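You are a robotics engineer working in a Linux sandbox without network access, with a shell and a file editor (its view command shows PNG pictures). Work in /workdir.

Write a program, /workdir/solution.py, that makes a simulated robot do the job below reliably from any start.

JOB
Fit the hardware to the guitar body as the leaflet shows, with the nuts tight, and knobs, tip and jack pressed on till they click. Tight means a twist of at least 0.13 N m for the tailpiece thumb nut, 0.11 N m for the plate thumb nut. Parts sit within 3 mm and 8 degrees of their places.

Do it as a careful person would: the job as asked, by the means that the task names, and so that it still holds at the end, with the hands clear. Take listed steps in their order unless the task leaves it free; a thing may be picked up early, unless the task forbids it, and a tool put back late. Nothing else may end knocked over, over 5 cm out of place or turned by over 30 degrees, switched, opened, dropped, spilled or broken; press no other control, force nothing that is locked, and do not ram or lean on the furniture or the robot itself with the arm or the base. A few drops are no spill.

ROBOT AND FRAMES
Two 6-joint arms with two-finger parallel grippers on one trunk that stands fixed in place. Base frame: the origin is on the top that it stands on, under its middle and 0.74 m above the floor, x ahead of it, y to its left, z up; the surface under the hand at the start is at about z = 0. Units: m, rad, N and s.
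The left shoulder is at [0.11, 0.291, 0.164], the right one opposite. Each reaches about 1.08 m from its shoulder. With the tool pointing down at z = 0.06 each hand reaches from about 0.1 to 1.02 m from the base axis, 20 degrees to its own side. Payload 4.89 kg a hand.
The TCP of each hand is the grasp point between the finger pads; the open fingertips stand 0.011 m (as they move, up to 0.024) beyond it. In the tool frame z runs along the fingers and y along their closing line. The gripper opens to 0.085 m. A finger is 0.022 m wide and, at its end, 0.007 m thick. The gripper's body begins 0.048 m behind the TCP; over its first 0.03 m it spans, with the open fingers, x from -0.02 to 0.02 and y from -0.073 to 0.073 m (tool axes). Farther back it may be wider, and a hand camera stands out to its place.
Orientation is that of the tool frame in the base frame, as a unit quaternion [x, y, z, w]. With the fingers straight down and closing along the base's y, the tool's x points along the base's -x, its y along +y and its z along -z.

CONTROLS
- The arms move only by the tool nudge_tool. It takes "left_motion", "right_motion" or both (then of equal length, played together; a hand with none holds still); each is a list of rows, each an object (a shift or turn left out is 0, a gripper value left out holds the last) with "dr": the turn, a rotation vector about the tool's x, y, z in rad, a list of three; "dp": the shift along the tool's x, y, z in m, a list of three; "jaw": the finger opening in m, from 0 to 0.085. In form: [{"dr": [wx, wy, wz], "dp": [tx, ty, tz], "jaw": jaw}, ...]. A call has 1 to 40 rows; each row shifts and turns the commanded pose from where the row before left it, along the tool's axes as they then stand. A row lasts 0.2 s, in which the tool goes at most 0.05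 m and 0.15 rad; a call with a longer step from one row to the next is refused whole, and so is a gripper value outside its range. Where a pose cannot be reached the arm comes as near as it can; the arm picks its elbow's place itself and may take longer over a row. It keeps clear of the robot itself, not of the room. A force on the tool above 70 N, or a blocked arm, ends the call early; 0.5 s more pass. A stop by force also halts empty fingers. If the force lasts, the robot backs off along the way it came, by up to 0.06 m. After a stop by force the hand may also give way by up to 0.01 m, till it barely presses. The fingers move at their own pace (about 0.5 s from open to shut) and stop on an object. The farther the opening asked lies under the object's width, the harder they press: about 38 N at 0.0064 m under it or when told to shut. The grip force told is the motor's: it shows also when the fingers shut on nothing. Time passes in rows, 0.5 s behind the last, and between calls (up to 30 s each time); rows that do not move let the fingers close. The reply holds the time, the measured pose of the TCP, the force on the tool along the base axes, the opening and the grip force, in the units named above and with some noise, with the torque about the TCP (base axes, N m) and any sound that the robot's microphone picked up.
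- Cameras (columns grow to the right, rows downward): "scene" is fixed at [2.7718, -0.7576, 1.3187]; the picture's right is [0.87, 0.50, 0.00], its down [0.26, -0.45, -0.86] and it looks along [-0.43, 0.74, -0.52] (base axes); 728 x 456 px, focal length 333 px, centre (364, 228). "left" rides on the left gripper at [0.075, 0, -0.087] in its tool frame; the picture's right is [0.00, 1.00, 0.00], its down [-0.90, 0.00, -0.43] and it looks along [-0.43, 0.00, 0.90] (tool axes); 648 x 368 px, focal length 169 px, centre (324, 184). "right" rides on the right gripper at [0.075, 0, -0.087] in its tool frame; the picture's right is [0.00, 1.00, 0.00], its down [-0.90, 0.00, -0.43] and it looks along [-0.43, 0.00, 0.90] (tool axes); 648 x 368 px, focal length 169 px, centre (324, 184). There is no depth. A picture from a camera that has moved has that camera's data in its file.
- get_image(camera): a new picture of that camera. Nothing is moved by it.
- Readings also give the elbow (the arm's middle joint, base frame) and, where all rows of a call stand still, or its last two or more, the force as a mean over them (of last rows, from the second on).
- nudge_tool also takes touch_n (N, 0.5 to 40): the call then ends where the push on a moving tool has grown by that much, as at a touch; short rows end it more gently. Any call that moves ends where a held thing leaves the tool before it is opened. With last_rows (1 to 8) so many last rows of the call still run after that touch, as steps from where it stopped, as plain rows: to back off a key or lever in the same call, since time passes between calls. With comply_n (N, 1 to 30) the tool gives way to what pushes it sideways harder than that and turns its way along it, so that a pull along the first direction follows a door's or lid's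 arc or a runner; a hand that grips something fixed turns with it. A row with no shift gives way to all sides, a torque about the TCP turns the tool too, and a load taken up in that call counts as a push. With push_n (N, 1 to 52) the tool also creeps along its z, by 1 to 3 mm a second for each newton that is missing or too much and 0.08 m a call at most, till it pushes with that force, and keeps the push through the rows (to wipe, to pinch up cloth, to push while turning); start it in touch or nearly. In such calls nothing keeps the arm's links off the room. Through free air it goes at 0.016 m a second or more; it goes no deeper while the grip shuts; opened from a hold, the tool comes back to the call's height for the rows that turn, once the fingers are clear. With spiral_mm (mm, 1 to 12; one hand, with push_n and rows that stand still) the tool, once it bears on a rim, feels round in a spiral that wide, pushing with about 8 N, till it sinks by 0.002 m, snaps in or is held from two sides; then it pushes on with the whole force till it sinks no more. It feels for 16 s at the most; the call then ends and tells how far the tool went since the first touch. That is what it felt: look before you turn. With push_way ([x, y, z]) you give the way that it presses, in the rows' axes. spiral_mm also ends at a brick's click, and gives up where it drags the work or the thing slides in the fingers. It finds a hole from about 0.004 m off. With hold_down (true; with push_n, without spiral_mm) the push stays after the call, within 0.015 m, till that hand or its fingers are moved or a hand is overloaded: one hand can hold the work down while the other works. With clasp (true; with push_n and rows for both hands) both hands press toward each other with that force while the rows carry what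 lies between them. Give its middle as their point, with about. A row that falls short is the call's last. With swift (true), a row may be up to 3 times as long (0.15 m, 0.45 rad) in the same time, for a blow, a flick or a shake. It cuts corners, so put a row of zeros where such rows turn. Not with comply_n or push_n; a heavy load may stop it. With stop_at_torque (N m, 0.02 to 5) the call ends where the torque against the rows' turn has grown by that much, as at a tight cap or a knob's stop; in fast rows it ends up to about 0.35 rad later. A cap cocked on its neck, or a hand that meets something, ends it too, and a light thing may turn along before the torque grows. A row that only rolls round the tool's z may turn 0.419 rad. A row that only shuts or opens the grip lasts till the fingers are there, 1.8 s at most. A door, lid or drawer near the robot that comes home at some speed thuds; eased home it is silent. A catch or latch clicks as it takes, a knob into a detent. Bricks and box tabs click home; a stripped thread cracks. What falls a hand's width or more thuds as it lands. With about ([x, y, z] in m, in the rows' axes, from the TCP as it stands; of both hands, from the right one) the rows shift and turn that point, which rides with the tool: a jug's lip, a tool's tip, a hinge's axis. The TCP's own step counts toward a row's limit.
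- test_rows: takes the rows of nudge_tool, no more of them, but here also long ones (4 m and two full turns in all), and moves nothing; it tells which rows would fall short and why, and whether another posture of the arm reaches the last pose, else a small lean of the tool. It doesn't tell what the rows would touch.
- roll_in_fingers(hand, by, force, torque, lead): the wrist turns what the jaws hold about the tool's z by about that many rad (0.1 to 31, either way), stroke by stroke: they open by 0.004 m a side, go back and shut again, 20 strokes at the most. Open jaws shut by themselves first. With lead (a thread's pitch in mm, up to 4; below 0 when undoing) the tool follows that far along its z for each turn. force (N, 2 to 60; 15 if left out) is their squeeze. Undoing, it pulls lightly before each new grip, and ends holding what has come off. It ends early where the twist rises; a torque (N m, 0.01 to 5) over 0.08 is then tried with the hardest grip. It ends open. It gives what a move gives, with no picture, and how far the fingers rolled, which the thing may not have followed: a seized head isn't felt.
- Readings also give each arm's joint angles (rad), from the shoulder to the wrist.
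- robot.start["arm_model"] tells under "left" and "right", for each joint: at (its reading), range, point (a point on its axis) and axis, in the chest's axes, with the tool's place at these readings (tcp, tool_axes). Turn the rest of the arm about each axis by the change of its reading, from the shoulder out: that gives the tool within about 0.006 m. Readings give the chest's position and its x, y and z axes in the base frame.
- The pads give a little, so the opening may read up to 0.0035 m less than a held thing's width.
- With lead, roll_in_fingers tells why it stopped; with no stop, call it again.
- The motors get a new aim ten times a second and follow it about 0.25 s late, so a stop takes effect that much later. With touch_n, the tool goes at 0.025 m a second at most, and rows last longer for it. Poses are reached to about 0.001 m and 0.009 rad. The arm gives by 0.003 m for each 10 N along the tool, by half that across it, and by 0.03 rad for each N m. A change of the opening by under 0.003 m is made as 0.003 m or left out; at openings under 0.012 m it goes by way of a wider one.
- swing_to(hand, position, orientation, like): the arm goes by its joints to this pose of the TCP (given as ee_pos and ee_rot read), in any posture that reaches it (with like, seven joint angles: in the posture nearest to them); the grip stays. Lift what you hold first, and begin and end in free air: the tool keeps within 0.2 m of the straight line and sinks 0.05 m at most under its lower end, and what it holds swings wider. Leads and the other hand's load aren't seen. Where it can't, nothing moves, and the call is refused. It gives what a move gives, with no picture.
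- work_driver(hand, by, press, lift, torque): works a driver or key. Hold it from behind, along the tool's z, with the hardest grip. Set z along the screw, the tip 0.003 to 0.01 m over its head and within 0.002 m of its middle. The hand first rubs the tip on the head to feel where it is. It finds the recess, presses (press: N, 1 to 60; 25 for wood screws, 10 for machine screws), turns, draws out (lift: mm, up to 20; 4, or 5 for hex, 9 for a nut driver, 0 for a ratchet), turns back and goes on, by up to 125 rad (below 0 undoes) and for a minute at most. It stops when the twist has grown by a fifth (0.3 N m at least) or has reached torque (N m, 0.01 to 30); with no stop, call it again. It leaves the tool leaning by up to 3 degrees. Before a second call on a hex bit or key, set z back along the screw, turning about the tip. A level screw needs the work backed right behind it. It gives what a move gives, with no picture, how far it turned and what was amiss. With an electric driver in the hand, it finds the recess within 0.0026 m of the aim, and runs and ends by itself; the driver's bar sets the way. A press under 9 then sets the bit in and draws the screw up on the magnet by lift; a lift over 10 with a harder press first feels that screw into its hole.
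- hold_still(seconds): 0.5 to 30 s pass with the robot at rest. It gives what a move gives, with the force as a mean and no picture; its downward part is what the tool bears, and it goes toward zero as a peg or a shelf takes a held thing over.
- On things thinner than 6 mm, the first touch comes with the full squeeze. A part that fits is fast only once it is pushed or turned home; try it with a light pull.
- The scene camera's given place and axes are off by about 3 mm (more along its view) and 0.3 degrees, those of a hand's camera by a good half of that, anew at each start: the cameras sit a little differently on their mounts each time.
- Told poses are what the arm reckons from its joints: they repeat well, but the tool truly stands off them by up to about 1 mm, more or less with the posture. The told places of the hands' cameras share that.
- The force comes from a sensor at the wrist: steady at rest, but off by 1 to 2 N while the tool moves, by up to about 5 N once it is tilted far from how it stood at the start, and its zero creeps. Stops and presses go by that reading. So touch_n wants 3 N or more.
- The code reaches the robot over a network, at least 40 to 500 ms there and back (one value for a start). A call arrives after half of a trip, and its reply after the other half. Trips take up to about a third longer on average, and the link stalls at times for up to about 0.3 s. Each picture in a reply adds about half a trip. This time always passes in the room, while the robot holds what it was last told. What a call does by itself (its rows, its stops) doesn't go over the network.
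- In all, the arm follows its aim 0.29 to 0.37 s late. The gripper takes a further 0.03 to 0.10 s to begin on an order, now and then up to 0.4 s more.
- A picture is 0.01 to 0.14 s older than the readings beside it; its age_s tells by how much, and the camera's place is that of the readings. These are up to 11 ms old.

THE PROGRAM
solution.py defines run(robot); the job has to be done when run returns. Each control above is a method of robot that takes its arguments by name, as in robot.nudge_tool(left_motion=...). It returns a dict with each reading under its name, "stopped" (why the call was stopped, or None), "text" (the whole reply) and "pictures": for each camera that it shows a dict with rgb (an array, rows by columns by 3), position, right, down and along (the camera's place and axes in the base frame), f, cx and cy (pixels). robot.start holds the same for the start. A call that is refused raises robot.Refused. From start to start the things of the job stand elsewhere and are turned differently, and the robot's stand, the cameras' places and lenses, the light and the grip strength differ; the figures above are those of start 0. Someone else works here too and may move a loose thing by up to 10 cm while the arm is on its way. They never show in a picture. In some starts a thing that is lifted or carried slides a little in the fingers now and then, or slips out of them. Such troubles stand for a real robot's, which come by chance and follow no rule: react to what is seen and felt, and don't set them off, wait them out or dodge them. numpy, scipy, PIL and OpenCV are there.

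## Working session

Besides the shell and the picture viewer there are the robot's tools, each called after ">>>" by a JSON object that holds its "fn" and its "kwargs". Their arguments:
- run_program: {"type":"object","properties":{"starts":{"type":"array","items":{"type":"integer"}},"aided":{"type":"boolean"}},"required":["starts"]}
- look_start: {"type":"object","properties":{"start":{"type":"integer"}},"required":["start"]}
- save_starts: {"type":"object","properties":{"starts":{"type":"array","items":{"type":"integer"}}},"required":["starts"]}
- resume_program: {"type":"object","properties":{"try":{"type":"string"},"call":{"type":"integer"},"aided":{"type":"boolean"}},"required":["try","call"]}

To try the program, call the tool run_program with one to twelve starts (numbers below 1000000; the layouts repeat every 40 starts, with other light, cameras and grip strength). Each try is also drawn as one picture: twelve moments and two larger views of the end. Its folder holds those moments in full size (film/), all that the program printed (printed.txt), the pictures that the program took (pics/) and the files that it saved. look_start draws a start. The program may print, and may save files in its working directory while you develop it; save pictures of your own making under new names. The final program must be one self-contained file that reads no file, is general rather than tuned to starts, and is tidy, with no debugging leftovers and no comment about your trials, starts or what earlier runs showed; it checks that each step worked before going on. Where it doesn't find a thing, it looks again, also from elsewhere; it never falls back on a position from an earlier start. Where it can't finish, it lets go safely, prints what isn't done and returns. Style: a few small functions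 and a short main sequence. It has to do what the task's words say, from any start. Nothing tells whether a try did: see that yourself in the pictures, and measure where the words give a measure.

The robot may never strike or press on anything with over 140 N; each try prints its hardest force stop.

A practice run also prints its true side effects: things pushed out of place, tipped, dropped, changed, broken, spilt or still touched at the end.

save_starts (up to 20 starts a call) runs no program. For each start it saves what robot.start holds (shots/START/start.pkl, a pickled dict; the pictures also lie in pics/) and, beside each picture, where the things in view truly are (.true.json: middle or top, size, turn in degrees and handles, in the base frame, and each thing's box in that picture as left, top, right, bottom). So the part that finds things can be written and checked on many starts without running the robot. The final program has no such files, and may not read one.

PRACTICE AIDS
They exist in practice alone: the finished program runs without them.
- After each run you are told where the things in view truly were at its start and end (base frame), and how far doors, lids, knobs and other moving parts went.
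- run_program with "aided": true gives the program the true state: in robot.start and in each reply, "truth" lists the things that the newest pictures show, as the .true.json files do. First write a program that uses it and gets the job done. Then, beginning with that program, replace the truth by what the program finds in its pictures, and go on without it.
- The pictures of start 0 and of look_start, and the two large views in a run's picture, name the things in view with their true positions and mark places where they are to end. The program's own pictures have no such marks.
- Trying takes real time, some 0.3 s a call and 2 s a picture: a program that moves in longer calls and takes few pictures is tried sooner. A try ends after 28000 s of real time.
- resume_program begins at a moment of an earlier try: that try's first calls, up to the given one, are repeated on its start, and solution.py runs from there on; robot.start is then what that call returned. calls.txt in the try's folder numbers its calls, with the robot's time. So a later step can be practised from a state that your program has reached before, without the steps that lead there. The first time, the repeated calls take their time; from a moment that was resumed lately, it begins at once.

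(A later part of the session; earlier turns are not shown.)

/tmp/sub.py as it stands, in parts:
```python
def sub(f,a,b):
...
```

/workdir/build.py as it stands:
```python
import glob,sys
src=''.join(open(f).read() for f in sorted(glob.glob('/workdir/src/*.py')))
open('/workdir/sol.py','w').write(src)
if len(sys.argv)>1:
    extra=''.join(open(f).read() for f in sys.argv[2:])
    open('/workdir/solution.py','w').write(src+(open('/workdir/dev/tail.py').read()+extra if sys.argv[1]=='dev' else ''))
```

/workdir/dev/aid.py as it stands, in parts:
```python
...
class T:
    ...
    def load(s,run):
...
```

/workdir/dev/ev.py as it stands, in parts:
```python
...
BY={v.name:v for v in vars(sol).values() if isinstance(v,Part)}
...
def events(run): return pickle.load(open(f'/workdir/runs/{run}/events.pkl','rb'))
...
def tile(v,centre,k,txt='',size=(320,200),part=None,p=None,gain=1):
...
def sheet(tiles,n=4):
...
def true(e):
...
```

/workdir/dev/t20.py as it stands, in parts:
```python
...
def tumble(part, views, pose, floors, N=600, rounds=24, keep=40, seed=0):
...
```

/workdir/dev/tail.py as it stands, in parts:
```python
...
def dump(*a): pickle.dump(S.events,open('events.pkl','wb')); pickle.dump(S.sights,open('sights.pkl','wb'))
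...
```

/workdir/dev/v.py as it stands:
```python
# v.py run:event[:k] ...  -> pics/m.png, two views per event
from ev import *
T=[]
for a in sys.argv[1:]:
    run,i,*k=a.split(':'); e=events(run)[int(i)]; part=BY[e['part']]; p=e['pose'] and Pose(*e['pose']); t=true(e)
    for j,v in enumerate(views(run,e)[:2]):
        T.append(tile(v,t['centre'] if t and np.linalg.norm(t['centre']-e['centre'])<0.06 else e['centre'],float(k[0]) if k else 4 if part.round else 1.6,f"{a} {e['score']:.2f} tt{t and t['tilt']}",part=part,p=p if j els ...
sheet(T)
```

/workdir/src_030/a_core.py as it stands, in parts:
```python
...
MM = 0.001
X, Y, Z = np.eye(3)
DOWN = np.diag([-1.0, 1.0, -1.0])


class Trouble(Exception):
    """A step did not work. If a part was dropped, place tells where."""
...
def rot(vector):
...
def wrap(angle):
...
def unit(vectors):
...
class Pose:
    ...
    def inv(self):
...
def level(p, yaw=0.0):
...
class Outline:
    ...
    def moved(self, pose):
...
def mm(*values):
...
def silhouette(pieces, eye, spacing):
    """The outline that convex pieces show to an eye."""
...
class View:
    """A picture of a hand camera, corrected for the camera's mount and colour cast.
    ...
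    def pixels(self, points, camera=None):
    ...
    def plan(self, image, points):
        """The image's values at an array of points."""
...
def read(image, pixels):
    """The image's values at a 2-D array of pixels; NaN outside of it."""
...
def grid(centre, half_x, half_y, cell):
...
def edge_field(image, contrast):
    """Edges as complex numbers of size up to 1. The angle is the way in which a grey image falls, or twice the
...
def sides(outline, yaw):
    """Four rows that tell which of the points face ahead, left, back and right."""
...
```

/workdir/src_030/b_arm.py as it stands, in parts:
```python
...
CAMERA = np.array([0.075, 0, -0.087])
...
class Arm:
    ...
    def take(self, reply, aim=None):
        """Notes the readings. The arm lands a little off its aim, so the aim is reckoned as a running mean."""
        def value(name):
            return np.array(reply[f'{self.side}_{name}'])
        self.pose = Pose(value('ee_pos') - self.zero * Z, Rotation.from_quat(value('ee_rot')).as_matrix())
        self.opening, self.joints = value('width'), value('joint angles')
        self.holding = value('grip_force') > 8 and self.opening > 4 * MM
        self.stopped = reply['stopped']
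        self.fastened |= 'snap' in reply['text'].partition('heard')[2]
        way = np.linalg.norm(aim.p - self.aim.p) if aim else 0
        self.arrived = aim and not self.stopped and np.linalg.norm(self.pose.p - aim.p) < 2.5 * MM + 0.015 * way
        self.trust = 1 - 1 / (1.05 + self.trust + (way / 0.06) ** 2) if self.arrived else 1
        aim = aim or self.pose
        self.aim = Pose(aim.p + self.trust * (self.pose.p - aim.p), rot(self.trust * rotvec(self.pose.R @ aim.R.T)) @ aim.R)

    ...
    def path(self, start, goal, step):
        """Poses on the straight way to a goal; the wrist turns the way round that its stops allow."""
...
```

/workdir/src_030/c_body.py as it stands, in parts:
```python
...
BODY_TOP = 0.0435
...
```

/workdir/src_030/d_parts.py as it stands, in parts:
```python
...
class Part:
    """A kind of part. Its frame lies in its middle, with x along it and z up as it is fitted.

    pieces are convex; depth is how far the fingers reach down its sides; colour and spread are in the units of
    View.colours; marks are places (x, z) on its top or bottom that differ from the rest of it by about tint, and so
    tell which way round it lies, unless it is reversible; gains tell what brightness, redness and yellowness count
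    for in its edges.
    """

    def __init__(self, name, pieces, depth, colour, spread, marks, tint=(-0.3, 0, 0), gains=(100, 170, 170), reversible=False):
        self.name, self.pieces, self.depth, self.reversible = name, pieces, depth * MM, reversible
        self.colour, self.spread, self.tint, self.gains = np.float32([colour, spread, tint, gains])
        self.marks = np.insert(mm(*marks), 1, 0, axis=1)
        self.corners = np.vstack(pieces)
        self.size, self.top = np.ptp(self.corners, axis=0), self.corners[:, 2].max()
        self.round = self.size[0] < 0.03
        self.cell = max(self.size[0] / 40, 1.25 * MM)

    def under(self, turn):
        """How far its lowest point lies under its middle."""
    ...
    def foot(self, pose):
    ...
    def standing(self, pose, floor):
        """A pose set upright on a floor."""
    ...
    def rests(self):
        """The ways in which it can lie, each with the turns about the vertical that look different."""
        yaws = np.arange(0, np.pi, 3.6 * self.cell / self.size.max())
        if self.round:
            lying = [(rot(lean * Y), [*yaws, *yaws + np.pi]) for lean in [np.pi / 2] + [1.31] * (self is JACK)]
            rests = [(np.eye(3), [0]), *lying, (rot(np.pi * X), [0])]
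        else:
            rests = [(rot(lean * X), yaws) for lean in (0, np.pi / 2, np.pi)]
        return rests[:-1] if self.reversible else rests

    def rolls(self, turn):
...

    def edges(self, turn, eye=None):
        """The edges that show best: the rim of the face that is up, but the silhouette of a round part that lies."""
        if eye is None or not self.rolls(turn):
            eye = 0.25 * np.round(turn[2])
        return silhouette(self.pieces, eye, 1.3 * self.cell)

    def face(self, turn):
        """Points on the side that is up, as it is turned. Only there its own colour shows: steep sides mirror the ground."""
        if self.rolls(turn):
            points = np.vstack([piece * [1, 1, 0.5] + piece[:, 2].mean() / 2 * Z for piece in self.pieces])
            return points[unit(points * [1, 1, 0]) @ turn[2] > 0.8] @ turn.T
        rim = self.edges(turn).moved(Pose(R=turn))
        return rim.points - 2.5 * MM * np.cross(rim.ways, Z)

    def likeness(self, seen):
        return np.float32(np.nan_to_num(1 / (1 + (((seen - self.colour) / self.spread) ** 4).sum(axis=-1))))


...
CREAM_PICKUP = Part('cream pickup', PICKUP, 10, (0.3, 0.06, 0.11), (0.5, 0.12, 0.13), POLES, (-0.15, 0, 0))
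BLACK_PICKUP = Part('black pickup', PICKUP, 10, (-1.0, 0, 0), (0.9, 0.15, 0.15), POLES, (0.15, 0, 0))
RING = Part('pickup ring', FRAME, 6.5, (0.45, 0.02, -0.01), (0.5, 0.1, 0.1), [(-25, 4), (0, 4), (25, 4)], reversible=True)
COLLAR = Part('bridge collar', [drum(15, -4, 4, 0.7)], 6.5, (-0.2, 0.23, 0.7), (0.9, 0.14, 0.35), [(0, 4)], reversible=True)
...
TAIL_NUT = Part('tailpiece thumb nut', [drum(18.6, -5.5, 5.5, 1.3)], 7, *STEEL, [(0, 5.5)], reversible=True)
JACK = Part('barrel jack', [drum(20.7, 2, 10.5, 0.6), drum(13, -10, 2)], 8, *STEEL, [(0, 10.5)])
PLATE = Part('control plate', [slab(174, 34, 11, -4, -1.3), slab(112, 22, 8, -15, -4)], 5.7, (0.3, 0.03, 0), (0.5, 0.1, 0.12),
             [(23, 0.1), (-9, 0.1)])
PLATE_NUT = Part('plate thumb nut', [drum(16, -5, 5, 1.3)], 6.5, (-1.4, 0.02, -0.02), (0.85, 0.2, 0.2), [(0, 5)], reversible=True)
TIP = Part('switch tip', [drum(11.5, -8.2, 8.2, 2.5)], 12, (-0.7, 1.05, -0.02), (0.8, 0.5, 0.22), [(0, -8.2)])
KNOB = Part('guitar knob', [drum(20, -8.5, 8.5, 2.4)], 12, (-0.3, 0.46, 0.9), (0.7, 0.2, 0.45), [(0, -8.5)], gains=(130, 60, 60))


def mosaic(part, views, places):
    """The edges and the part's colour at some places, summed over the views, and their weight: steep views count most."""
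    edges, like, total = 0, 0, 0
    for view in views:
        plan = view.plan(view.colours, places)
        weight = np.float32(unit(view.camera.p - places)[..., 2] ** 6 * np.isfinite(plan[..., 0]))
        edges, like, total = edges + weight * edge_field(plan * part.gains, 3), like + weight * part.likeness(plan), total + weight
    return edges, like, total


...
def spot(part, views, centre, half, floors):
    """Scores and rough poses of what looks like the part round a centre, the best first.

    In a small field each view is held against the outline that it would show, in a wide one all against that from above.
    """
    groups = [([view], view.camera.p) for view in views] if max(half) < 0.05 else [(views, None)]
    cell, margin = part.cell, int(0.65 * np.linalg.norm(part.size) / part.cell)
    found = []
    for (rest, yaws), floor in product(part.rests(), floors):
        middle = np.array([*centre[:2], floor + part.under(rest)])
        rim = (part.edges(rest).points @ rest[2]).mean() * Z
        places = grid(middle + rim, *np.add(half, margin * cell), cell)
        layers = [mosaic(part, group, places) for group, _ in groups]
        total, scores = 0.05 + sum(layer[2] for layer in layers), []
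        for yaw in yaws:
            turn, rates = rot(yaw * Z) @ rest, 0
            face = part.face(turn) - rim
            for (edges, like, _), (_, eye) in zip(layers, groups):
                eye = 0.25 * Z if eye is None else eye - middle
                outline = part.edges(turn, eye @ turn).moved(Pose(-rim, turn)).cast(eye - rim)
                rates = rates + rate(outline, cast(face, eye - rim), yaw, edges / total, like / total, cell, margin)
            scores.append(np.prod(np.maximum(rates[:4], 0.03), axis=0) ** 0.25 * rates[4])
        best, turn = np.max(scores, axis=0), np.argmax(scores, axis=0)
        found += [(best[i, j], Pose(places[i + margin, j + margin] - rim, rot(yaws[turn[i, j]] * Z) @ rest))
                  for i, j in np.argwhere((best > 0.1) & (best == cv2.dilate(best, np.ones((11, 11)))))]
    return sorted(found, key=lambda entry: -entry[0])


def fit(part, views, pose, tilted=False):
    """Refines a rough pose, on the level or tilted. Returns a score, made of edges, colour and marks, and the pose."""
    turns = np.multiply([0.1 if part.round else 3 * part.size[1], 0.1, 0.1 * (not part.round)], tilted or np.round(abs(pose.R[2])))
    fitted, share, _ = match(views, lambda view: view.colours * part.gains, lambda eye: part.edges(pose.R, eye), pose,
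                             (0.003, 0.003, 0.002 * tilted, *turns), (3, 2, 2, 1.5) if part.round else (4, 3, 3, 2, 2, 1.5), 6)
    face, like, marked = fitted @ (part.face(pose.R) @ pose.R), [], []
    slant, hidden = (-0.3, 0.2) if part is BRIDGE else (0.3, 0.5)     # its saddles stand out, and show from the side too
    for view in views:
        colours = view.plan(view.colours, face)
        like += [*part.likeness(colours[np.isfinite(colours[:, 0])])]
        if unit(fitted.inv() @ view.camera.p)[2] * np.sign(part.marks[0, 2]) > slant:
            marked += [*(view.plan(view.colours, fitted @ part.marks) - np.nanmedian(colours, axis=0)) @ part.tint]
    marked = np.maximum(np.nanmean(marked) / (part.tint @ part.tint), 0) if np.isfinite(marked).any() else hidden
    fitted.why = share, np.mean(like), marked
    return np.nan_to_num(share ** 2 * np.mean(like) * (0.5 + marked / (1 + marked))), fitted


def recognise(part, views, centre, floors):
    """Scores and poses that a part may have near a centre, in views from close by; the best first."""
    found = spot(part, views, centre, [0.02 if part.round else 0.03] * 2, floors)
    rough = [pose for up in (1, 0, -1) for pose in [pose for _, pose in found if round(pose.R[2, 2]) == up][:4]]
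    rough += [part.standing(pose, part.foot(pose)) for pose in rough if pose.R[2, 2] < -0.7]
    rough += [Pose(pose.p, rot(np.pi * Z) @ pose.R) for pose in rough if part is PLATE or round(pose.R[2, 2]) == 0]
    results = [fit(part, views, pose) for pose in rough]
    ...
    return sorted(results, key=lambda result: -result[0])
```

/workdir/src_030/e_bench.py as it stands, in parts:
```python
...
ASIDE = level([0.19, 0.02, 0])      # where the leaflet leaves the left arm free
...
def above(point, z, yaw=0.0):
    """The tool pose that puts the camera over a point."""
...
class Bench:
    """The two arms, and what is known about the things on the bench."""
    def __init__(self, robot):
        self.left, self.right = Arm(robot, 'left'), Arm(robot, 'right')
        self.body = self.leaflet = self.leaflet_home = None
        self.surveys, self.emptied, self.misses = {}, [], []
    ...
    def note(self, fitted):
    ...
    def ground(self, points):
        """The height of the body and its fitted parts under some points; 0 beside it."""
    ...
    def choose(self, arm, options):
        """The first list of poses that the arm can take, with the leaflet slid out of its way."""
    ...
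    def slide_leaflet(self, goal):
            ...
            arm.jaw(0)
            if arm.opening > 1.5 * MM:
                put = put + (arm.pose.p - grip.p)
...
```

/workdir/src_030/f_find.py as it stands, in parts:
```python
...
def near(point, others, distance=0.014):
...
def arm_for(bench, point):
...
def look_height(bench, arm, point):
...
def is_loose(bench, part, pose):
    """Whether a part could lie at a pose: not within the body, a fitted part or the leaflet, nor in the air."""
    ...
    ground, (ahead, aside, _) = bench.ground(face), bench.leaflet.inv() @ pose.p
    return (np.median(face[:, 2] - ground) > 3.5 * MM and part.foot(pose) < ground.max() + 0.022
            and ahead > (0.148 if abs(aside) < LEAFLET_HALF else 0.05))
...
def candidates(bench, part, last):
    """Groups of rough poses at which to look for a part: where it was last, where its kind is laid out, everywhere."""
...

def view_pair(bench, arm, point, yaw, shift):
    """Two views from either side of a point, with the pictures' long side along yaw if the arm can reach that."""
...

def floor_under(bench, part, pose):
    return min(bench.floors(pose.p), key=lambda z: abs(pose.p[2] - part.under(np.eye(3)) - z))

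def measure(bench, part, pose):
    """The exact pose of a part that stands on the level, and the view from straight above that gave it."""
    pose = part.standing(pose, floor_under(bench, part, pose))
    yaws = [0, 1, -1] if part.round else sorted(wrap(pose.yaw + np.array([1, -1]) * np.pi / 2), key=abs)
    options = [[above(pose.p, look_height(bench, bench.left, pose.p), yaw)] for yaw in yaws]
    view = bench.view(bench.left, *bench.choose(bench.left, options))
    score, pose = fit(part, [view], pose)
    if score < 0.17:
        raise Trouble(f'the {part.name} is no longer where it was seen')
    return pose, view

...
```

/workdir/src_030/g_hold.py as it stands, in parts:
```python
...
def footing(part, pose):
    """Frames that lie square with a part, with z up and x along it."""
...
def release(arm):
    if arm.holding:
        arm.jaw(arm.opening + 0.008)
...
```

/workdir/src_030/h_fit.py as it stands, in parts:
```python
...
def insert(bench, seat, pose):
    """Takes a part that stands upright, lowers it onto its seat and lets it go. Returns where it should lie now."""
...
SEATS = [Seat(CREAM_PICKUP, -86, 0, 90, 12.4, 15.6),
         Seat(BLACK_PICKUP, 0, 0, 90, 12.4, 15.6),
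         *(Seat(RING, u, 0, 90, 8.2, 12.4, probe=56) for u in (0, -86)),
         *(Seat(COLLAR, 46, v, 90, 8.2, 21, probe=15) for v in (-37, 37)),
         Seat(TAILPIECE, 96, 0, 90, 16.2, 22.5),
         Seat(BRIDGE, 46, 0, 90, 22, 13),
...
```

View /workdir/pics/m.png

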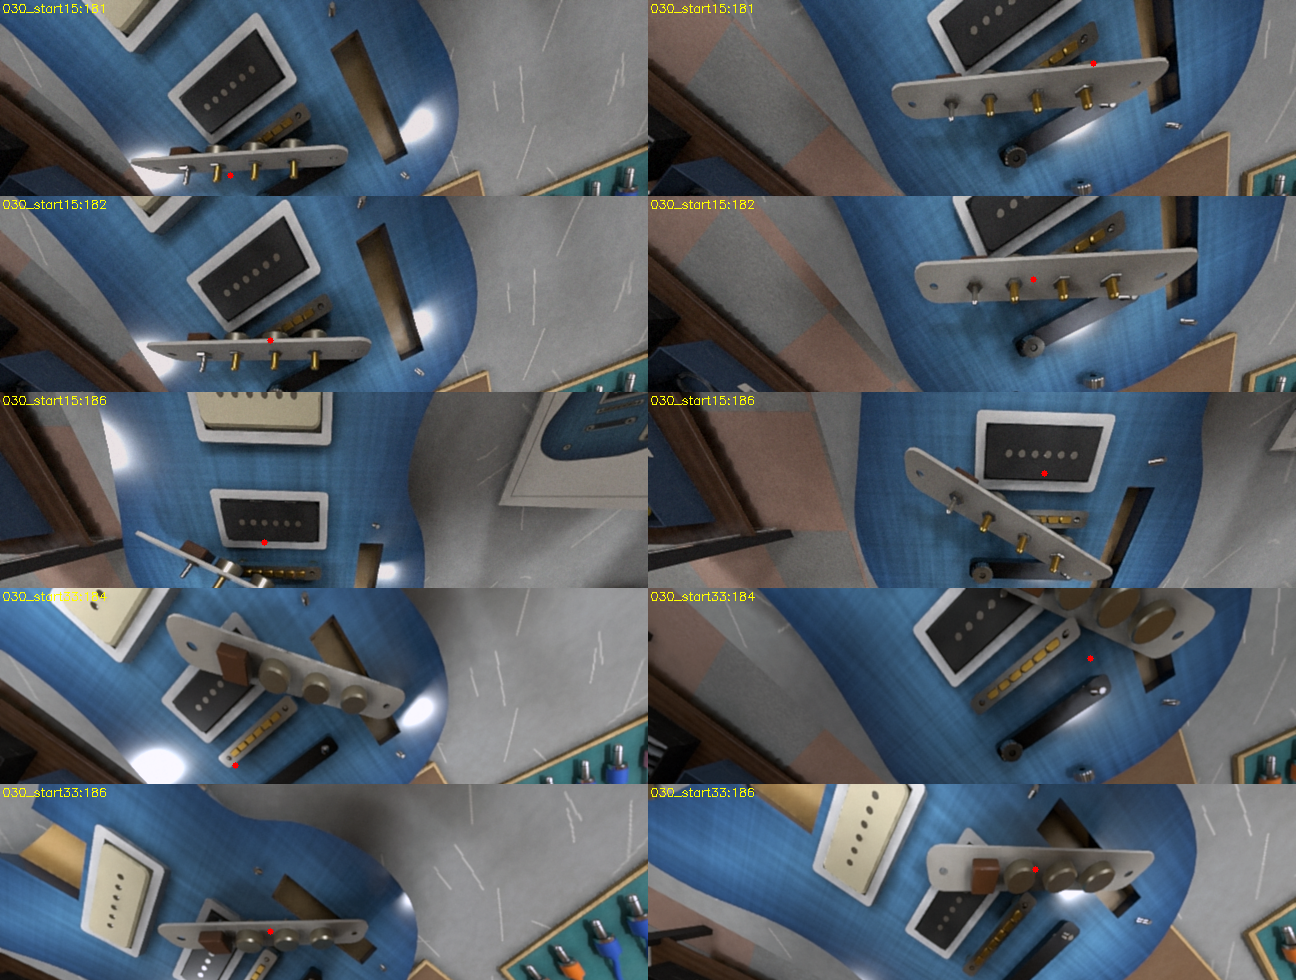

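```bash
cd /workdir; cat dev/sub.py; grep -h "nudge" runs/030_start12/log.txt | grep -oE " w[0-3]\.[0-9] g[0-9]+" | sort | uniq -c | sort -rn | head -12; cat > /tmp/e1.py <<'E'
import sys; sys.path.insert(0,'/workdir/dev')
from sub import sub
sub('d_parts','''    View.colours; marks are places (x, z) on its top or bottom that differ from the rest of it by about tint, and so
    tell which way round it lies, unless it is reversible; gains tell what brightness, redness and yellowness count
    for in its edges.
    """

    def __init__(self, name, pieces, depth, colour, spread, marks, tint=(-0.3, 0, 0), gains=(100, 170, 170), reversible=False):
        self.name, self.pieces, self.depth, self.reversible = name, pieces, depth * MM, reversible
''','''    View.colours; marks are places (x, z) on its top or bottom that differ from the rest of it by about tint, and so
    tell which way round it lies, unless it is symmetric; gains tell what brightness, redness and yellowness count
    for in its edges.
    """

    def __init__(self, name, pieces, depth, colour, spread, marks, tint=(-0.3, 0, 0), gains=(100, 170, 170), symmetric=False):
        self.name, self.pieces, self.depth, self.symmetric = name, pieces, depth * MM, symmetric
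''')
sub('d_parts','''            rests = [(rot(lean * X), yaws) for lean in (0, np.pi / 2, np.pi)]
        return rests[:-1] if self.reversible else rests
''','''            rests = [(rot(lean * X), yaws) for lean in [0, *([1.1, -1.1] if self is PLATE else [np.pi / 2]), np.pi]]
        return rests[:-1] if self.symmetric else rests
''')
sub('d_parts','''    def edges(self, turn, eye=None):
        """The edges that show best: the rim of the face that is up, but the silhouette of a round part that lies."""
        if eye is None or not self.rolls(turn):
            eye = 0.25 * np.round(turn[2])
        return silhouette(self.pieces, eye, 1.3 * self.cell)
''','''    def upper_side(self, turn):
        """The way in which the side that is up faces, in its own frame."""
        up = turn[2] * [self.rolls(turn), not self.round and self is not PLATE, 1]
        return unit(up * (abs(up) == abs(up).max()))

    def edges(self, turn, eye=None):
        """The edges that show best: the rim of the side that is up, but the silhouette of a round part that lies."""
        over = 0.25 * self.upper_side(turn)
        eye, spacing = over if eye is None else eye, 1.3 * self.cell
        if self is JACK and over[2] < 0:
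            return silhouette(self.pieces, eye, spacing) + silhouette(self.pieces[1:], over, spacing)
        return silhouette(self.pieces[:1] if self is PLATE else self.pieces, eye if self.rolls(turn) else over, spacing)
''')
sub('d_parts','''        rim = self.edges(turn).moved(Pose(R=turn))
        return rim.points - 2.5 * MM * np.cross(rim.ways, Z)

    def likeness(self, seen):
        return np.float32(np.nan_to_num(1 / (1 + (((seen - self.colour) / self.spread) ** 4).sum(axis=-1))))
''','''        rim, up = self.edges(turn), self.upper_side(turn)
        insets = mm(2.5, 9) if self is PLATE and up[2] > 0 else mm(2.5)
        return np.vstack([rim.points - inset * np.cross(rim.ways, up) for inset in insets]) @ turn.T

    def likeness(self, seen, turn):
        """How near some colours come to that of the side that is up. Both pickups are black underneath."""
        model = BLACK_PICKUP if self is CREAM_PICKUP and turn[2, 2] < -0.7 else self
        return np.float32(np.nan_to_num(1 / (1 + (((seen - model.colour) / model.spread) ** 4).sum(axis=-1))))
''')
s=open('/workdir/src/d_parts.py').read().replace('reversible=True','symmetric=True'); open('/workdir/src/d_parts.py','w').write(s)
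sub('d_parts',"5.7, (0.3, 0.03, 0), (0.5, 0.1, 0.12),","5.7, (0.1, 0.03, 0.01), (0.65, 0.1, 0.12),")
sub('d_parts','''gains=(130, 60, 60))
''','''gains=(130, 60, 60))
NUTS = TAIL_NUT, PLATE_NUT      # they look alike from both sides, but take the thread from one side only
LOOKALIKES = {CREAM_PICKUP: BLACK_PICKUP, TAIL_NUT: JACK}
''')
sub('d_parts','def mosaic(part, views, places):','def mosaic(part, turn, views, places):')
sub('d_parts','''        edges, like, total = edges + weight * edge_field(plan * part.gains, 3), like + weight * part.likeness(plan), total + weight
''','''        edges += weight * edge_field(plan * part.gains, 3)
        like, total = like + weight * part.likeness(plan, turn), total + weight
''')
sub('d_parts','mosaic(part, group, places)','mosaic(part, rest, group, places)')
sub('d_parts',"part.likeness(colours[np.isfinite(colours[:, 0])])","part.likeness(colours[np.isfinite(colours[:, 0])], pose.R)")
s=open('/workdir/src/d_parts.py').read(); i=s.index('def recognise')
s=s[:i]+'''def tumble(part, views, pose):
    """Seeks a leaning pose near a rough one: varies it at random, round after round, and keeps the trials that fit best."""
    rim, face, up = part.edges(pose.R), part.face(pose.R)[::2] @ pose.R, part.upper_side(pose.R)
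    facing = unit(sides(rim.moved(pose), pose.yaw) + 1e-9) ** 2
    spread = [0.8, 0.8, 0, 0.01, 0.01, 0.01] if part.round else [1, 0.4, 0.2, 0.02, 0.02, 0.02]
    likes, turns, places = [part.likeness(view.colours, pose.R) for view in views], pose.R[None], pose.p[None]
    for blur in np.linspace(2.5, 1, 6):
        fields = [edge_field(cv2.GaussianBlur(view.colours * part.gains, (0, 0), blur), 3) for view in views]
        for _ in range(4):
            parents, pivots = RANDOM.integers(len(places), size=500), RANDOM.choice(rim.points, 500)[..., None]
            steps = RANDOM.normal(0, spread, (500, 6)) * RANDOM.integers(2, size=(500, 6)) * RANDOM.random((500, 1)) ** 2 * (blur - 0.6) / 1.6
            turned = turns[parents] @ rot(steps[:, :3])
            places = np.vstack([places, places[parents] + ((turns[parents] - turned) @ pivots)[..., 0] + steps[:, 3:]])
            turns, met, like = np.vstack([turns, turned]), [], 0
            for view, field, image in zip(views, fields, likes):
                here, ahead, inside = (view.pixels(points @ turns.transpose(0, 2, 1) + places[:, None])
                                       for points in (rim.points, rim.points + MM * rim.ways, face))
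                edges = read(np.dstack([field.real, field.imag]), here) @ [1, 1j]
                met.append(np.nan_to_num(edges * (unit(ahead - here + 1e-9) @ [1, 1j]) ** 2).real @ facing.T)
                like += np.nan_to_num(read(image, inside)).mean(axis=(1, 2))
            scores = np.sqrt(np.maximum(np.hstack(met), 0) + 0.1).mean(axis=1) ** 2 * like
            best = np.argsort(-scores * (turns[:, 2] @ up > (0.15 if part is PLATE else 0.71)))[:40]
            turns, places = turns[best], places[best]
    return Pose(places[0], turns[0])


def recognise(part, views, centre, floors):
    """Scores and poses that a part may have near a centre, in views from close by."""
    found = spot(part, views, centre, [0.02 if part.round else 0.03] * 2, floors)
    kinds = [[pose for _, pose in found if round(pose.R[2, 2]) == up] for up in (1, 0, -1)]
    rough = [pose for poses in kinds for pose in poses[:4]]
    rough += [part.standing(pose, part.foot(pose)) for pose in rough if pose.R[2, 2] < -0.7]
    rough += [Pose(pose.p, rot(np.pi * Z) @ pose.R) for pose in rough if part is PLATE or round(pose.R[2, 2]) == 0]
    results = [fit(part, views, pose) for pose in rough]
    leaning = [pose for pose in rough if part.rolls(pose.R)]
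    if not part.round or all(score < 0.6 for score, _ in results):
        leaning += [tumble(part, views, pose) for poses in kinds for pose in poses[:2] if not part.rolls(pose.R)]
    if part is PLATE:
        leaning += [pose @ Pose(-5.3 * MM * Z, rot(np.pi * X)) for pose in leaning]
        leaning += [pose @ level(0 * Z, np.pi) for pose in leaning]
    for score, pose in (fit(part, views, pose, tilted=True) for pose in leaning):
        clearly = not part.round and abs(pose.R[2, :2 if part in (RING, PLATE) else 1]).max() > 0.07 or part.rolls(pose.R)
        afloat = max(part.foot(pose) - max(floors) - (0.014 if part.round and pose.R[2, 2] > 0.95 else 0.005), 0)
        results.append(((0.9 if clearly else 0.72) * score / (1 + (afloat / 0.005) ** 2), pose))
    return results
'''
open('/workdir/src/d_parts.py','w').write(s)
sub('a_core','DOWN = np.diag([-1.0, 1.0, -1.0])\n','DOWN = np.diag([-1.0, 1.0, -1.0])\nRANDOM = np.random.default_rng(0)\n')
sub('b_arm','self.opening > 4 * MM','self.opening > 1.5 * MM')
sub('e_bench','if arm.opening > 1.5 * MM:','if arm.holding:')
E
python3 /tmp/e1.py
```

```text
def sub(f,a,b):
    s=open('/workdir/src/'+f).read(); assert s.count(a)==1,(f,a,s.count(a)); open('/workdir/src/'+f,'w').write(s.replace(a,b))
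     62  w0.0 g30
     29  w0.0 g29
     19  w0.0 g27
     10  w0.0 g28
      8  w0.0 g25
      6  w0.0 g26
      5  w0.0 g20
      3  w2.8 g32
      3  w0.0 g21
      2  w3.2 g32
      1  w3.2 g33Traceback (most recent call last):
  File "/tmp/e1.py", line 3, in <module>
    sub('d_parts','''    View.colours; marks are places (x, z) on its top or bottom that differ from the rest of it by about tint, and so
    ~~~^^^^^^^^^^^^^^^^^^^^^^^^^^^^^^^^^^^^^^^^^^^^^^^^^^^^^^^^^^^^^^^^^^^^^^^^^^^^^^^^^^^^^^^^^^^^^^^^^^^^^^^^^^^^^^^^^^^^^^^^^^^^^^^^^^
        tell which way round it lies, unless it is reversible; gains tell what brightness, redness and yellowness count
        ^^^^^^^^^^^^^^^^^^^^^^^^^^^^^^^^^^^^^^^^^^^^^^^^^^^^^^^^^^^^^^^^^^^^^^^^^^^^^^^^^^^^^^^^^^^^^^^^^^^^^^^^^^^^^^^
    ...<11 lines>...
            self.name, self.pieces, self.depth, self.symmetric = name, pieces, depth * MM, symmetric
            ^^^^^^^^^^^^^^^^^^^^^^^^^^^^^^^^^^^^^^^^^^^^^^^^^^^^^^^^^^^^^^^^^^^^^^^^^^^^^^^^^^^^^^^^
    ''')
    ^^^^
  File "/workdir/dev/sub.py", line 2, in sub
    s=open('/workdir/src/'+f).read(); assert s.count(a)==1,(f,a,s.count(a)); open('/workdir/src/'+f,'w').write(s.replace(a,b))
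      ~~~~^^^^^^^^^^^^^^^^^^^
FileNotFoundError: [Errno 2] No such file or directory: '/workdir/src/d_parts'
```

```bash
cd /workdir; cat > dev/sub.py <<'E'
def sub(f,a,b):
    f='/workdir/src/'+f+'.py'*(not f.endswith('.py'))
    s=open(f).read(); assert s.count(a)==1,(f,a,s.count(a)); open(f,'w').write(s.replace(a,b))
def cut(f,a,b,new):
    "replaces from a up to (not including) b; b=None: to the end"
    f='/workdir/src/'+f+'.py'; s=open(f).read(); assert s.count(a)==1,(f,a,s.count(a)); i=s.index(a); j=s.index(b,i+1) if b else len(s)
    open(f,'w').write(s[:i]+new+s[j:])
E
sed -i "s/self.opening > 1.5 \* MM/self.opening > 0.8 * MM/" /tmp/e1.py; python3 /tmp/e1.py; cat > /tmp/e2.py <<'E'
import sys; sys.path.insert(0,'/workdir/dev')
from sub import *
sub('f_find','ground.max() + 0.022','ground.max() + 0.027')
cut('f_find','def view_pair','def floor_under','''def hidden(bench, point, pose):
    """Whether the body's side hides the ground round a point from the camera of a hand at a pose."""
    rays = np.linspace(grid(point * [1, 1, 0], 8 * MM, 8 * MM, 8 * MM), pose @ CAMERA, 50)
    return bench.ground(point) == 0 and np.any(bench.ground(rays) > rays[..., 2] + 5 * MM)


def view_pair(bench, arm, point, yaw, shift):
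    """Two views from either side of a point, with the pictures' long side along yaw if the place allows that."""
    yaws = [a for turn in (2, 1, 3, 0) for a in sorted(wrap(yaw + turn * np.pi / 4 + np.array([0, np.pi])), key=abs)]
    options = [[above(point, look_height(bench, arm, point), a) @ Pose(0.01 * X + side * shift) for side in (1, -1)] for a in yaws]
    options.sort(key=lambda poses: sum(hidden(bench, point, pose) for pose in poses))
    return [bench.view(arm, pose) for pose in bench.choose(arm, options)]


def credit(bench, part, pose):
    """How far a sighting is believed: less if it lies in a cavity, in something else or on its twin, or if grasps keep failing."""
    core = pose @ np.vstack([0.7 * piece + 0.3 * piece.mean(axis=0) for piece in part.pieces])
    doubts = ((0.4, bench.ground(pose.p) > 0 and pose.p[2] < BODY_TOP),
              (1.5, np.mean(bench.ground(core) > core[:, 2] + 2 * MM) > 0.1),
              (2, near(pose.p, [bench.body @ seat.home.p for seat in bench.fitted if seat.part is part], 0.01)),
              (1, misses_at(bench, part, pose) > 5))
    return is_loose(bench, part, pose) / (1 + sum(weight * doubt for weight, doubt in doubts))


def misses_at(bench, part, pose):
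    return near(pose.p, [grip.p for grip in bench.misses], part.size[0] / 2 + 0.015)


def best_loose(bench, part, views, rough):
    """The best score and pose of a loose part near a rough pose."""
    floors = bench.floors(rough.p)
    own = min(part.foot(rough), floors.max() + 0.015)
    floors = np.append(floors, own) if abs(floors - own).min() > 3 * MM else floors
    results = [(score * credit(bench, part, pose), pose) for score, pose in recognise(part, views, rough.p, floors)]
    return max(results, key=lambda result: result[0], default=(0, rough))


def inspect(bench, part, rough):
    """Looks closely at a place. Returns the score and pose of the part that lies there, and the views."""
    arm, score, pose, views = arm_for(bench, rough.p), 0, rough, []
    with suppress(Trouble):
        views += view_pair(bench, arm, rough.p, np.pi / 2 if part.round else rough.yaw, mm(25, 50, 0))
        score, pose = best_loose(bench, part, views, rough)
        if score > 0.12 and part.rolls(pose.R):
            views += view_pair(bench, arm, pose.p, np.arctan2(pose.R[1, 2], pose.R[0, 2]), mm(0, 110, 0))
            score, pose = best_loose(bench, part, views, pose)
    if score > 0.16 and part in LOOKALIKES and pose.R[2, 2] < 0.95:
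        other, there = best_loose(bench, LOOKALIKES[part], views, pose)
        score *= other < 1.1 * score or not near(there.p, [pose.p], 0.02)
    return score, pose, views


def clutter(part, pose, views):
    """A function that tells, from 0 to 1, how far the colour at points round a part differs from that of the bare ground."""
    frame = footing(part, pose)[0].inv()
    half = abs(frame @ pose @ part.corners).max(axis=0)

    def survey_points(points):
        points = points * [1, 1, 0] + (part.foot(pose) + 5 * MM) * Z
        return np.array([view.plan(view.colours, points) for view in views]), (abs(frame @ points) - half)[:, :2].max(axis=1)

    colours, gaps = survey_points(grid(pose.p, 0.1, 0.1, 2 * MM).reshape(-1, 3))
    bare = np.nanmedian(colours[:, abs(gaps - 7 * MM) < 4 * MM], axis=(0, 1))

    def oddness(points):
        colours, gaps = survey_points(points.reshape(-1, 3))
        odd = np.fmin.reduce(np.linalg.norm((colours - bare) * [0.7, 2.5, 2.5], axis=2))
        return np.nan_to_num(np.clip((odd - 0.4) / 0.3, 0, 1)) * (gaps > MM)

    return oddness


def find(bench, part, last):
    """The pose of a loose part of this kind, or None. A doubtful sighting is taken only if there is no better."""
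    best = 0.16, None, []
    for group in candidates(bench, part, last):
        for rough in group:
            best = max(best, inspect(bench, part, rough), key=lambda result: result[0])
            if best[0] > 0.42:
                break
        if best[0] > 0.22:
            break
    _, pose, views = best
    if pose:
        bench.clutter = clutter(part, pose, views)
        if part in NUTS and last and near(pose.p, [last.p], 0.03) and pose.R[:, 2] @ last.R[:, 2] < -0.5:
            return pose @ Pose(R=rot(np.pi * X))
    return pose


''')
cut('f_find','def measure',None,'''def measure(bench, part, pose):
    """The exact pose of a part that stands on the level, from a view from straight above."""
    pose = part.standing(pose, floor_under(bench, part, pose))
    yaws = [0, 1, -1] if part.round else sorted(wrap(pose.yaw + np.array([1, -1]) * np.pi / 2), key=abs)
    options = [[above(pose.p, look_height(bench, bench.left, pose.p), yaw)] for yaw in yaws]
    score, pose = fit(part, [bench.view(bench.left, *bench.choose(bench.left, options))], pose)
    if score < 0.17:
        raise Trouble(f'the {part.name} is no longer where it was seen')
    return pose
''')
sub('e_bench','self.body = self.leaflet = self.leaflet_home = None','self.body = self.leaflet = self.leaflet_home = self.clutter = None')
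E
python3 /tmp/e2.py; python3 build.py; cat > dev/e7.py <<'E'
# true / false scores of best_loose over logged events (cached to /tmp/e7.pkl)
from ev import *
import random,multiprocessing as mp,time
class R: start=pickle.load(open('/workdir/shots/0/start.pkl','rb'))
b=Bench(R); b.leaflet=ASIDE
def setup(e):
    b.body=Pose(*e['body'])
    if len(b.fitted)!=e['fitted']: b.note(SEATS[:e['fitted']])
def score(run,e,part=None):
    setup(e); part=part or BY[e['part']]; V=views(run,e)
    r=sorted(((s*credit(b,part,p),p) for s,p in recognise(part,V,e['centre'],e['floors'])),key=lambda x:-x[0])
    return r
def job(a):
    run,i=a; e=EV[run][i]; part=BY[e['part']]; r=score(run,e)
    if not r: return None
    s,p=r[0]; t=true(e); tl=np.degrees(np.arccos(np.clip(p.R[2,2],-1,1)))
    other=max([x for x,q in r if q.R[:,2]@p.R[:,2]<0.7],default=0)
    d=np.linalg.norm(p.p-t['centre']) if t else 1; tt=t and (min(t['tilt'],180-t['tilt']) if part.symmetric else t['tilt'])
    if part.symmetric: tl=min(tl,180-tl)
    fitted=t and near(t['centre'],[b.body@q.home.p for q in SEATS[:e['fitted']+1] if q.part is part],0.004) and t['tilt']<4
    kind='true' if d<0.007 and abs(tl-tt)<(20 if tt>10 else 7) else 'false' if fitted else 'off' if d<0.03 else 'unlisted' if e['score']>0.58 else 'false'
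    return part.name,kind,s,other,f'{run}:{i}',round(tl),tt,np.round(p.why,2),round(e['score'],2)
if __name__=='__main__':
    EV={}; J=[]; random.seed(1)
    for run in sorted(os.path.basename(os.path.dirname(r)) for pat in sys.argv[1:] for r in glob.glob(f'/workdir/runs/{pat}*/events.pkl')):
        EV[run]=events(run); n={}
        for i,e in enumerate(EV[run]):
            t=true(e); hit=bool(t and np.linalg.norm((e['centre']-t['centre'])[:2])<0.025); k=(e['part'],hit,hit and round(t['tilt']/30)); n[k]=n.get(k,0)+1
            if hit and n[k]<3 or not hit and e['score']>0.08 and (n[k]<3 or random.random()<0.1+0.3*(e['score']>0.2)): J.append((run,i))
    print(len(J))
    with mp.Pool(2) as P: rows=[r for r in P.map(job,J,4) if r]
    pickle.dump(rows,open('/tmp/e7.pkl','wb'))
    for name in sorted({r[0] for r in rows}):
        out=f'{name:20s}'
        for kind,q in (('true',[0,10,50]),('false',[50,90,100])):
            s=[r[2] for r in rows if r[:2]==(name,kind)]
            if s: out+=f' {kind} {len(s)} {np.percentile(s,q).round(2)}'
        print(out,'worst ratio',max([round(r[3]/r[2],2) for r in rows if r[:2]==(name,'true') and r[2]>0],default=0))
    for r in rows:
        if r[1]=='off' and r[2]>0.1 or r[1]=='true' and r[2]<0.25 or r[1]=='false' and r[2]>0.22: print(r[0][-8:],r[1],round(r[2],2),round(r[3],2),*r[4:])
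E
cd dev; export OMP_NUM_THREADS=1; time timeout 570 python3 e7.py 030_start1 030_start25 030_start33
```

```text
239
barrel jack          true 16 [0.24 0.31 0.48] false 13 [0.09 0.14 0.15] worst ratio 0.92
black pickup         true 14 [0.43 0.51 0.67] worst ratio 0.68
bridge collar        true 8 [0.53 0.59 0.65] worst ratio 0.56
control plate        true 9 [0.39 0.49 0.89] worst ratio 0.91
cream pickup         true 14 [0.27 0.36 0.55] false 1 [0.1 0.1 0.1] worst ratio 0.4
guitar bridge        true 10 [0.22 0.29 0.47] false 4 [0.09 0.12 0.13] worst ratio 0.6
guitar knob          true 12 [0.35 0.42 0.55] false 2 [0.32 0.51 0.56] worst ratio 0.98
pickup ring          true 19 [0.65 0.7  0.85] worst ratio 0.19
plate thumb nut      true 5 [0.56 0.6  0.67] false 1 [0.04 0.04 0.04] worst ratio 0.61
switch tip           true 5 [0.16 0.16 0.61] false 5 [0.43 0.52 0.57] worst ratio 0.91
tailpiece            true 17 [0.31 0.46 0.86] false 1 [0.04 0.04 0.04] worst ratio 0.99
tailpiece thumb nut  true 22 [0.18 0.36 1.  ] false 33 [0.21 0.44 1.07] worst ratio 0.92
e collar off 0.57 0.24 030_start1:15 12 0 [0.79 0.93 5.41] 0.52
humb nut false 1.07 0.25 030_start1:50 0 None [0.9  0.97 5.74] 0.54
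rel jack off 0.2 0.12 030_start1:126 42 144 [0.65 0.83 0.41] 0.17
rel jack off 0.16 0.11 030_start1:137 103 144 [0.53 0.77 0.5 ] 0.16
humb nut off 0.62 0.27 030_start1:163 17 0 [0.85 0.92 3.92] 0.43
itch tip false 0.44 0.25 030_start1:179 90 None [0.69 0.76 2.69] 0.44
itch tip false 0.43 0.37 030_start1:182 79 None [0.83 0.84 0.5 ] 0.43
itch tip false 0.39 0.22 030_start1:183 90 None [0.64 0.78 2.71] 0.39
tar knob false 0.56 0.31 030_start1:195 0 0 [0.86 0.9  0.5 ] 0.56
r bridge off 0.6 0.13 030_start12:33 8 0 [0.91 0.85 2.38] 0.49
rel jack off 0.14 0.14 030_start12:47 75 72 [0.44 0.71 1.16] 0.14
ailpiece off 0.66 0.03 030_start15:30 11 0 [0.96 0.73 5.82] 0.09
r bridge off 0.63 0.35 030_start15:34 9 0 [0.89 0.91 2.29] 0.66
r bridge off 0.13 0.04 030_start15:37 29 86 [0.56 0.85 0.05] 0.09
r bridge true 0.22 0.13 030_start15:41 90 86 [0.5  0.79 1.67] 0.31
humb nut false 0.23 0.19 030_start15:59 11 90 [0.53 0.84 5.75] 0.16
rel jack true 0.24 0.19 030_start15:107 180 180 [0.63 0.72 0.5 ] 0.24
e collar off 0.72 0.29 030_start17:19 10 0 [0.89 0.97 4.61] 0.57
r bridge off 0.32 0.21 030_start17:31 20 10 [0.57 0.95 1.99] 0.41
humb nut true 0.23 0.17 030_start17:57 90 90 [0.61 0.75 0.5 ] 0.23
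humb nut false 0.22 0.13 030_start17:63 90 90 [0.62 0.69 0.5 ] 0.22
humb nut false 0.25 0.18 030_start17:70 89 90 [0.62 0.86 0.5 ] 0.25
humb nut true 0.18 0.16 030_start17:73 84 90 [0.58 0.61 0.87] 0.18
humb nut false 0.23 0.23 030_start17:77 87 90 [0.61 0.82 0.5 ] 0.23
humb nut false 0.24 0.21 030_start17:80 88 90 [0.68 0.68 0.5 ] 0.24
humb nut false 0.31 0.15 030_start17:81 90 None [0.51 0.95 2.61] 0.31
humb nut false 0.23 0.21 030_start17:113 90 90 [0.59 0.79 0.5 ] 0.23
humb nut false 0.24 0.23 030_start17:117 84 90 [0.59 0.91 0.5 ] 0.24
itch tip true 0.17 0.09 030_start17:129 180 180 [0.69 0.36 0.81] 0.17
itch tip true 0.16 0.07 030_start17:130 180 180 [0.67 0.35 0.97] 0.16
itch tip false 0.57 0.49 030_start17:143 90 None [0.83 0.79 1.27] 0.57
e collar off 0.57 0.32 030_start25:97 10 0 [0.8  0.94 4.5 ] 0.53
e collar off 0.57 0.33 030_start25:99 11 0 [0.79 0.96 4.59] 0.55
r bridge off 0.21 0.14 030_start25:103 35 11 [0.5  0.86 1.35] 0.28
r bridge off 0.28 0.12 030_start25:104 0 11 [0.55 0.88 1.39] 0.28
humb nut false 0.51 0.23 030_start25:132 4 0 [0.72 0.99 7.12] 0.23
humb nut false 0.26 0.1 030_start25:189 2 0 [0.53 0.93 6.86] 0.1
humb nut false 0.27 0.1 030_start25:220 25 0 [0.93 0.34 3.04] 0.1
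humb nut false 0.47 0.21 030_start25:221 4 None [0.7  0.98 6.85] 0.21
humb nut false 0.46 0.25 030_start33:69 0 None [0.7  0.73 4.51] 0.46
humb nut false 0.37 0.19 030_start33:70 0 None [0.62 0.73 4.06] 0.37
humb nut false 0.36 0.17 030_start33:75 2 None [0.62 0.96 6.05] 0.16
ol plate off 0.21 0.16 030_start33:186 34 138 [0.56 0.65 1.65] 0.14
real	4m50.147s
user	9m11.976s
sys	0m7.245s
```

```bash
cd /workdir/dev; cat > v2.py <<'E'
# v2.py run:event[:k] ... : like v.py, but with the present code's best pose
from e7 import *
T=[]
for a in sys.argv[1:]:
    run,i,*k=a.split(':'); e=events(run)[int(i)]; part=BY[e['part']]; t=true(e); r=score(run,e); s,p=r[0]
    print(a,'true',t and (t['tilt'],t['centre'][2]),'floors',e['floors'],*[f"| {x:.2f} t{np.degrees(np.arccos(min(q.R[2,2],1))):.0f} z{q.p[2]*1e3:.1f} {np.round(q.why,2)}" for x,q in r[:1]+[y for y in r if abs(y[1].R[2]).max()>0.99999][:1]])
    for j,v in enumerate(views(run,e)[:2]):
        T.append(tile(v,p.p,float(k[0]) if k else 4 if part.round else 1.6,f"{a} {s:.2f} tt{t and t['tilt']}",part=part,p=p))
sheet(T)
E
export OMP_NUM_THREADS=1; python3 v2.py 030_start12:33:2.5 030_start15:34:2.5 030_start15:30:2 030_start17:129:6 030_start1:179:5 030_start25:132 030_start33:186:1.2 030_start17:19:6
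```

```text
030_start12:33:2.5 true (0, 0.051) floors [0.0435] | 0.60 t8 z48.1 [0.91 0.85 2.37] | 0.32 t0 z50.5 [0.56 0.84 2.45]
030_start15:34:2.5 true (0, 0.016) floors [0.    0.009] | 0.64 t7 z14.1 [0.9  0.91 2.3 ] | 0.61 t0 z16.0 [0.75 0.91 2.39]
030_start15:30:2 true (0, 0.016) floors [0.    0.009 0.024] | 0.66 t5 z15.4 [0.96 0.73 5.82] | 0.03 t90 z9.0 [0.28 0.34 1.05]
030_start17:129:6 true (180, 0.009) floors [0.     0.0435 0.009  0.0585] | 0.17 t180 z8.2 [0.69 0.36 0.81] | 0.17 t180 z8.2 [0.69 0.36 0.81]
030_start1:179:5 true None floors [0.     0.0435 0.009 ] | 0.44 t90 z49.2 [0.69 0.76 2.69] | 0.44 t90 z49.2 [0.69 0.76 2.69]
030_start25:132 true (0, 0.028) floors [0.    0.009] | 0.43 t4 z25.4 [0.66 0.99 7.12] | 0.15 t0 z5.5 [0.4  0.82 1.82]
030_start33:186:1.2 true (138, 0.061) floors [0.0279 0.0435 0.0517 0.0559 0.0625] | 0.20 t35 z63.3 [0.56 0.65 1.66] | 0.06 t180 z54.6 [0.38 0.47 0.5 ]
030_start17:19:6 true (0, 0.013) floors [0.    0.009] | 0.75 t10 z11.3 [0.9  0.97 4.6 ] | 0.57 t0 z13.0 [0.67 0.96 5.  ]
```

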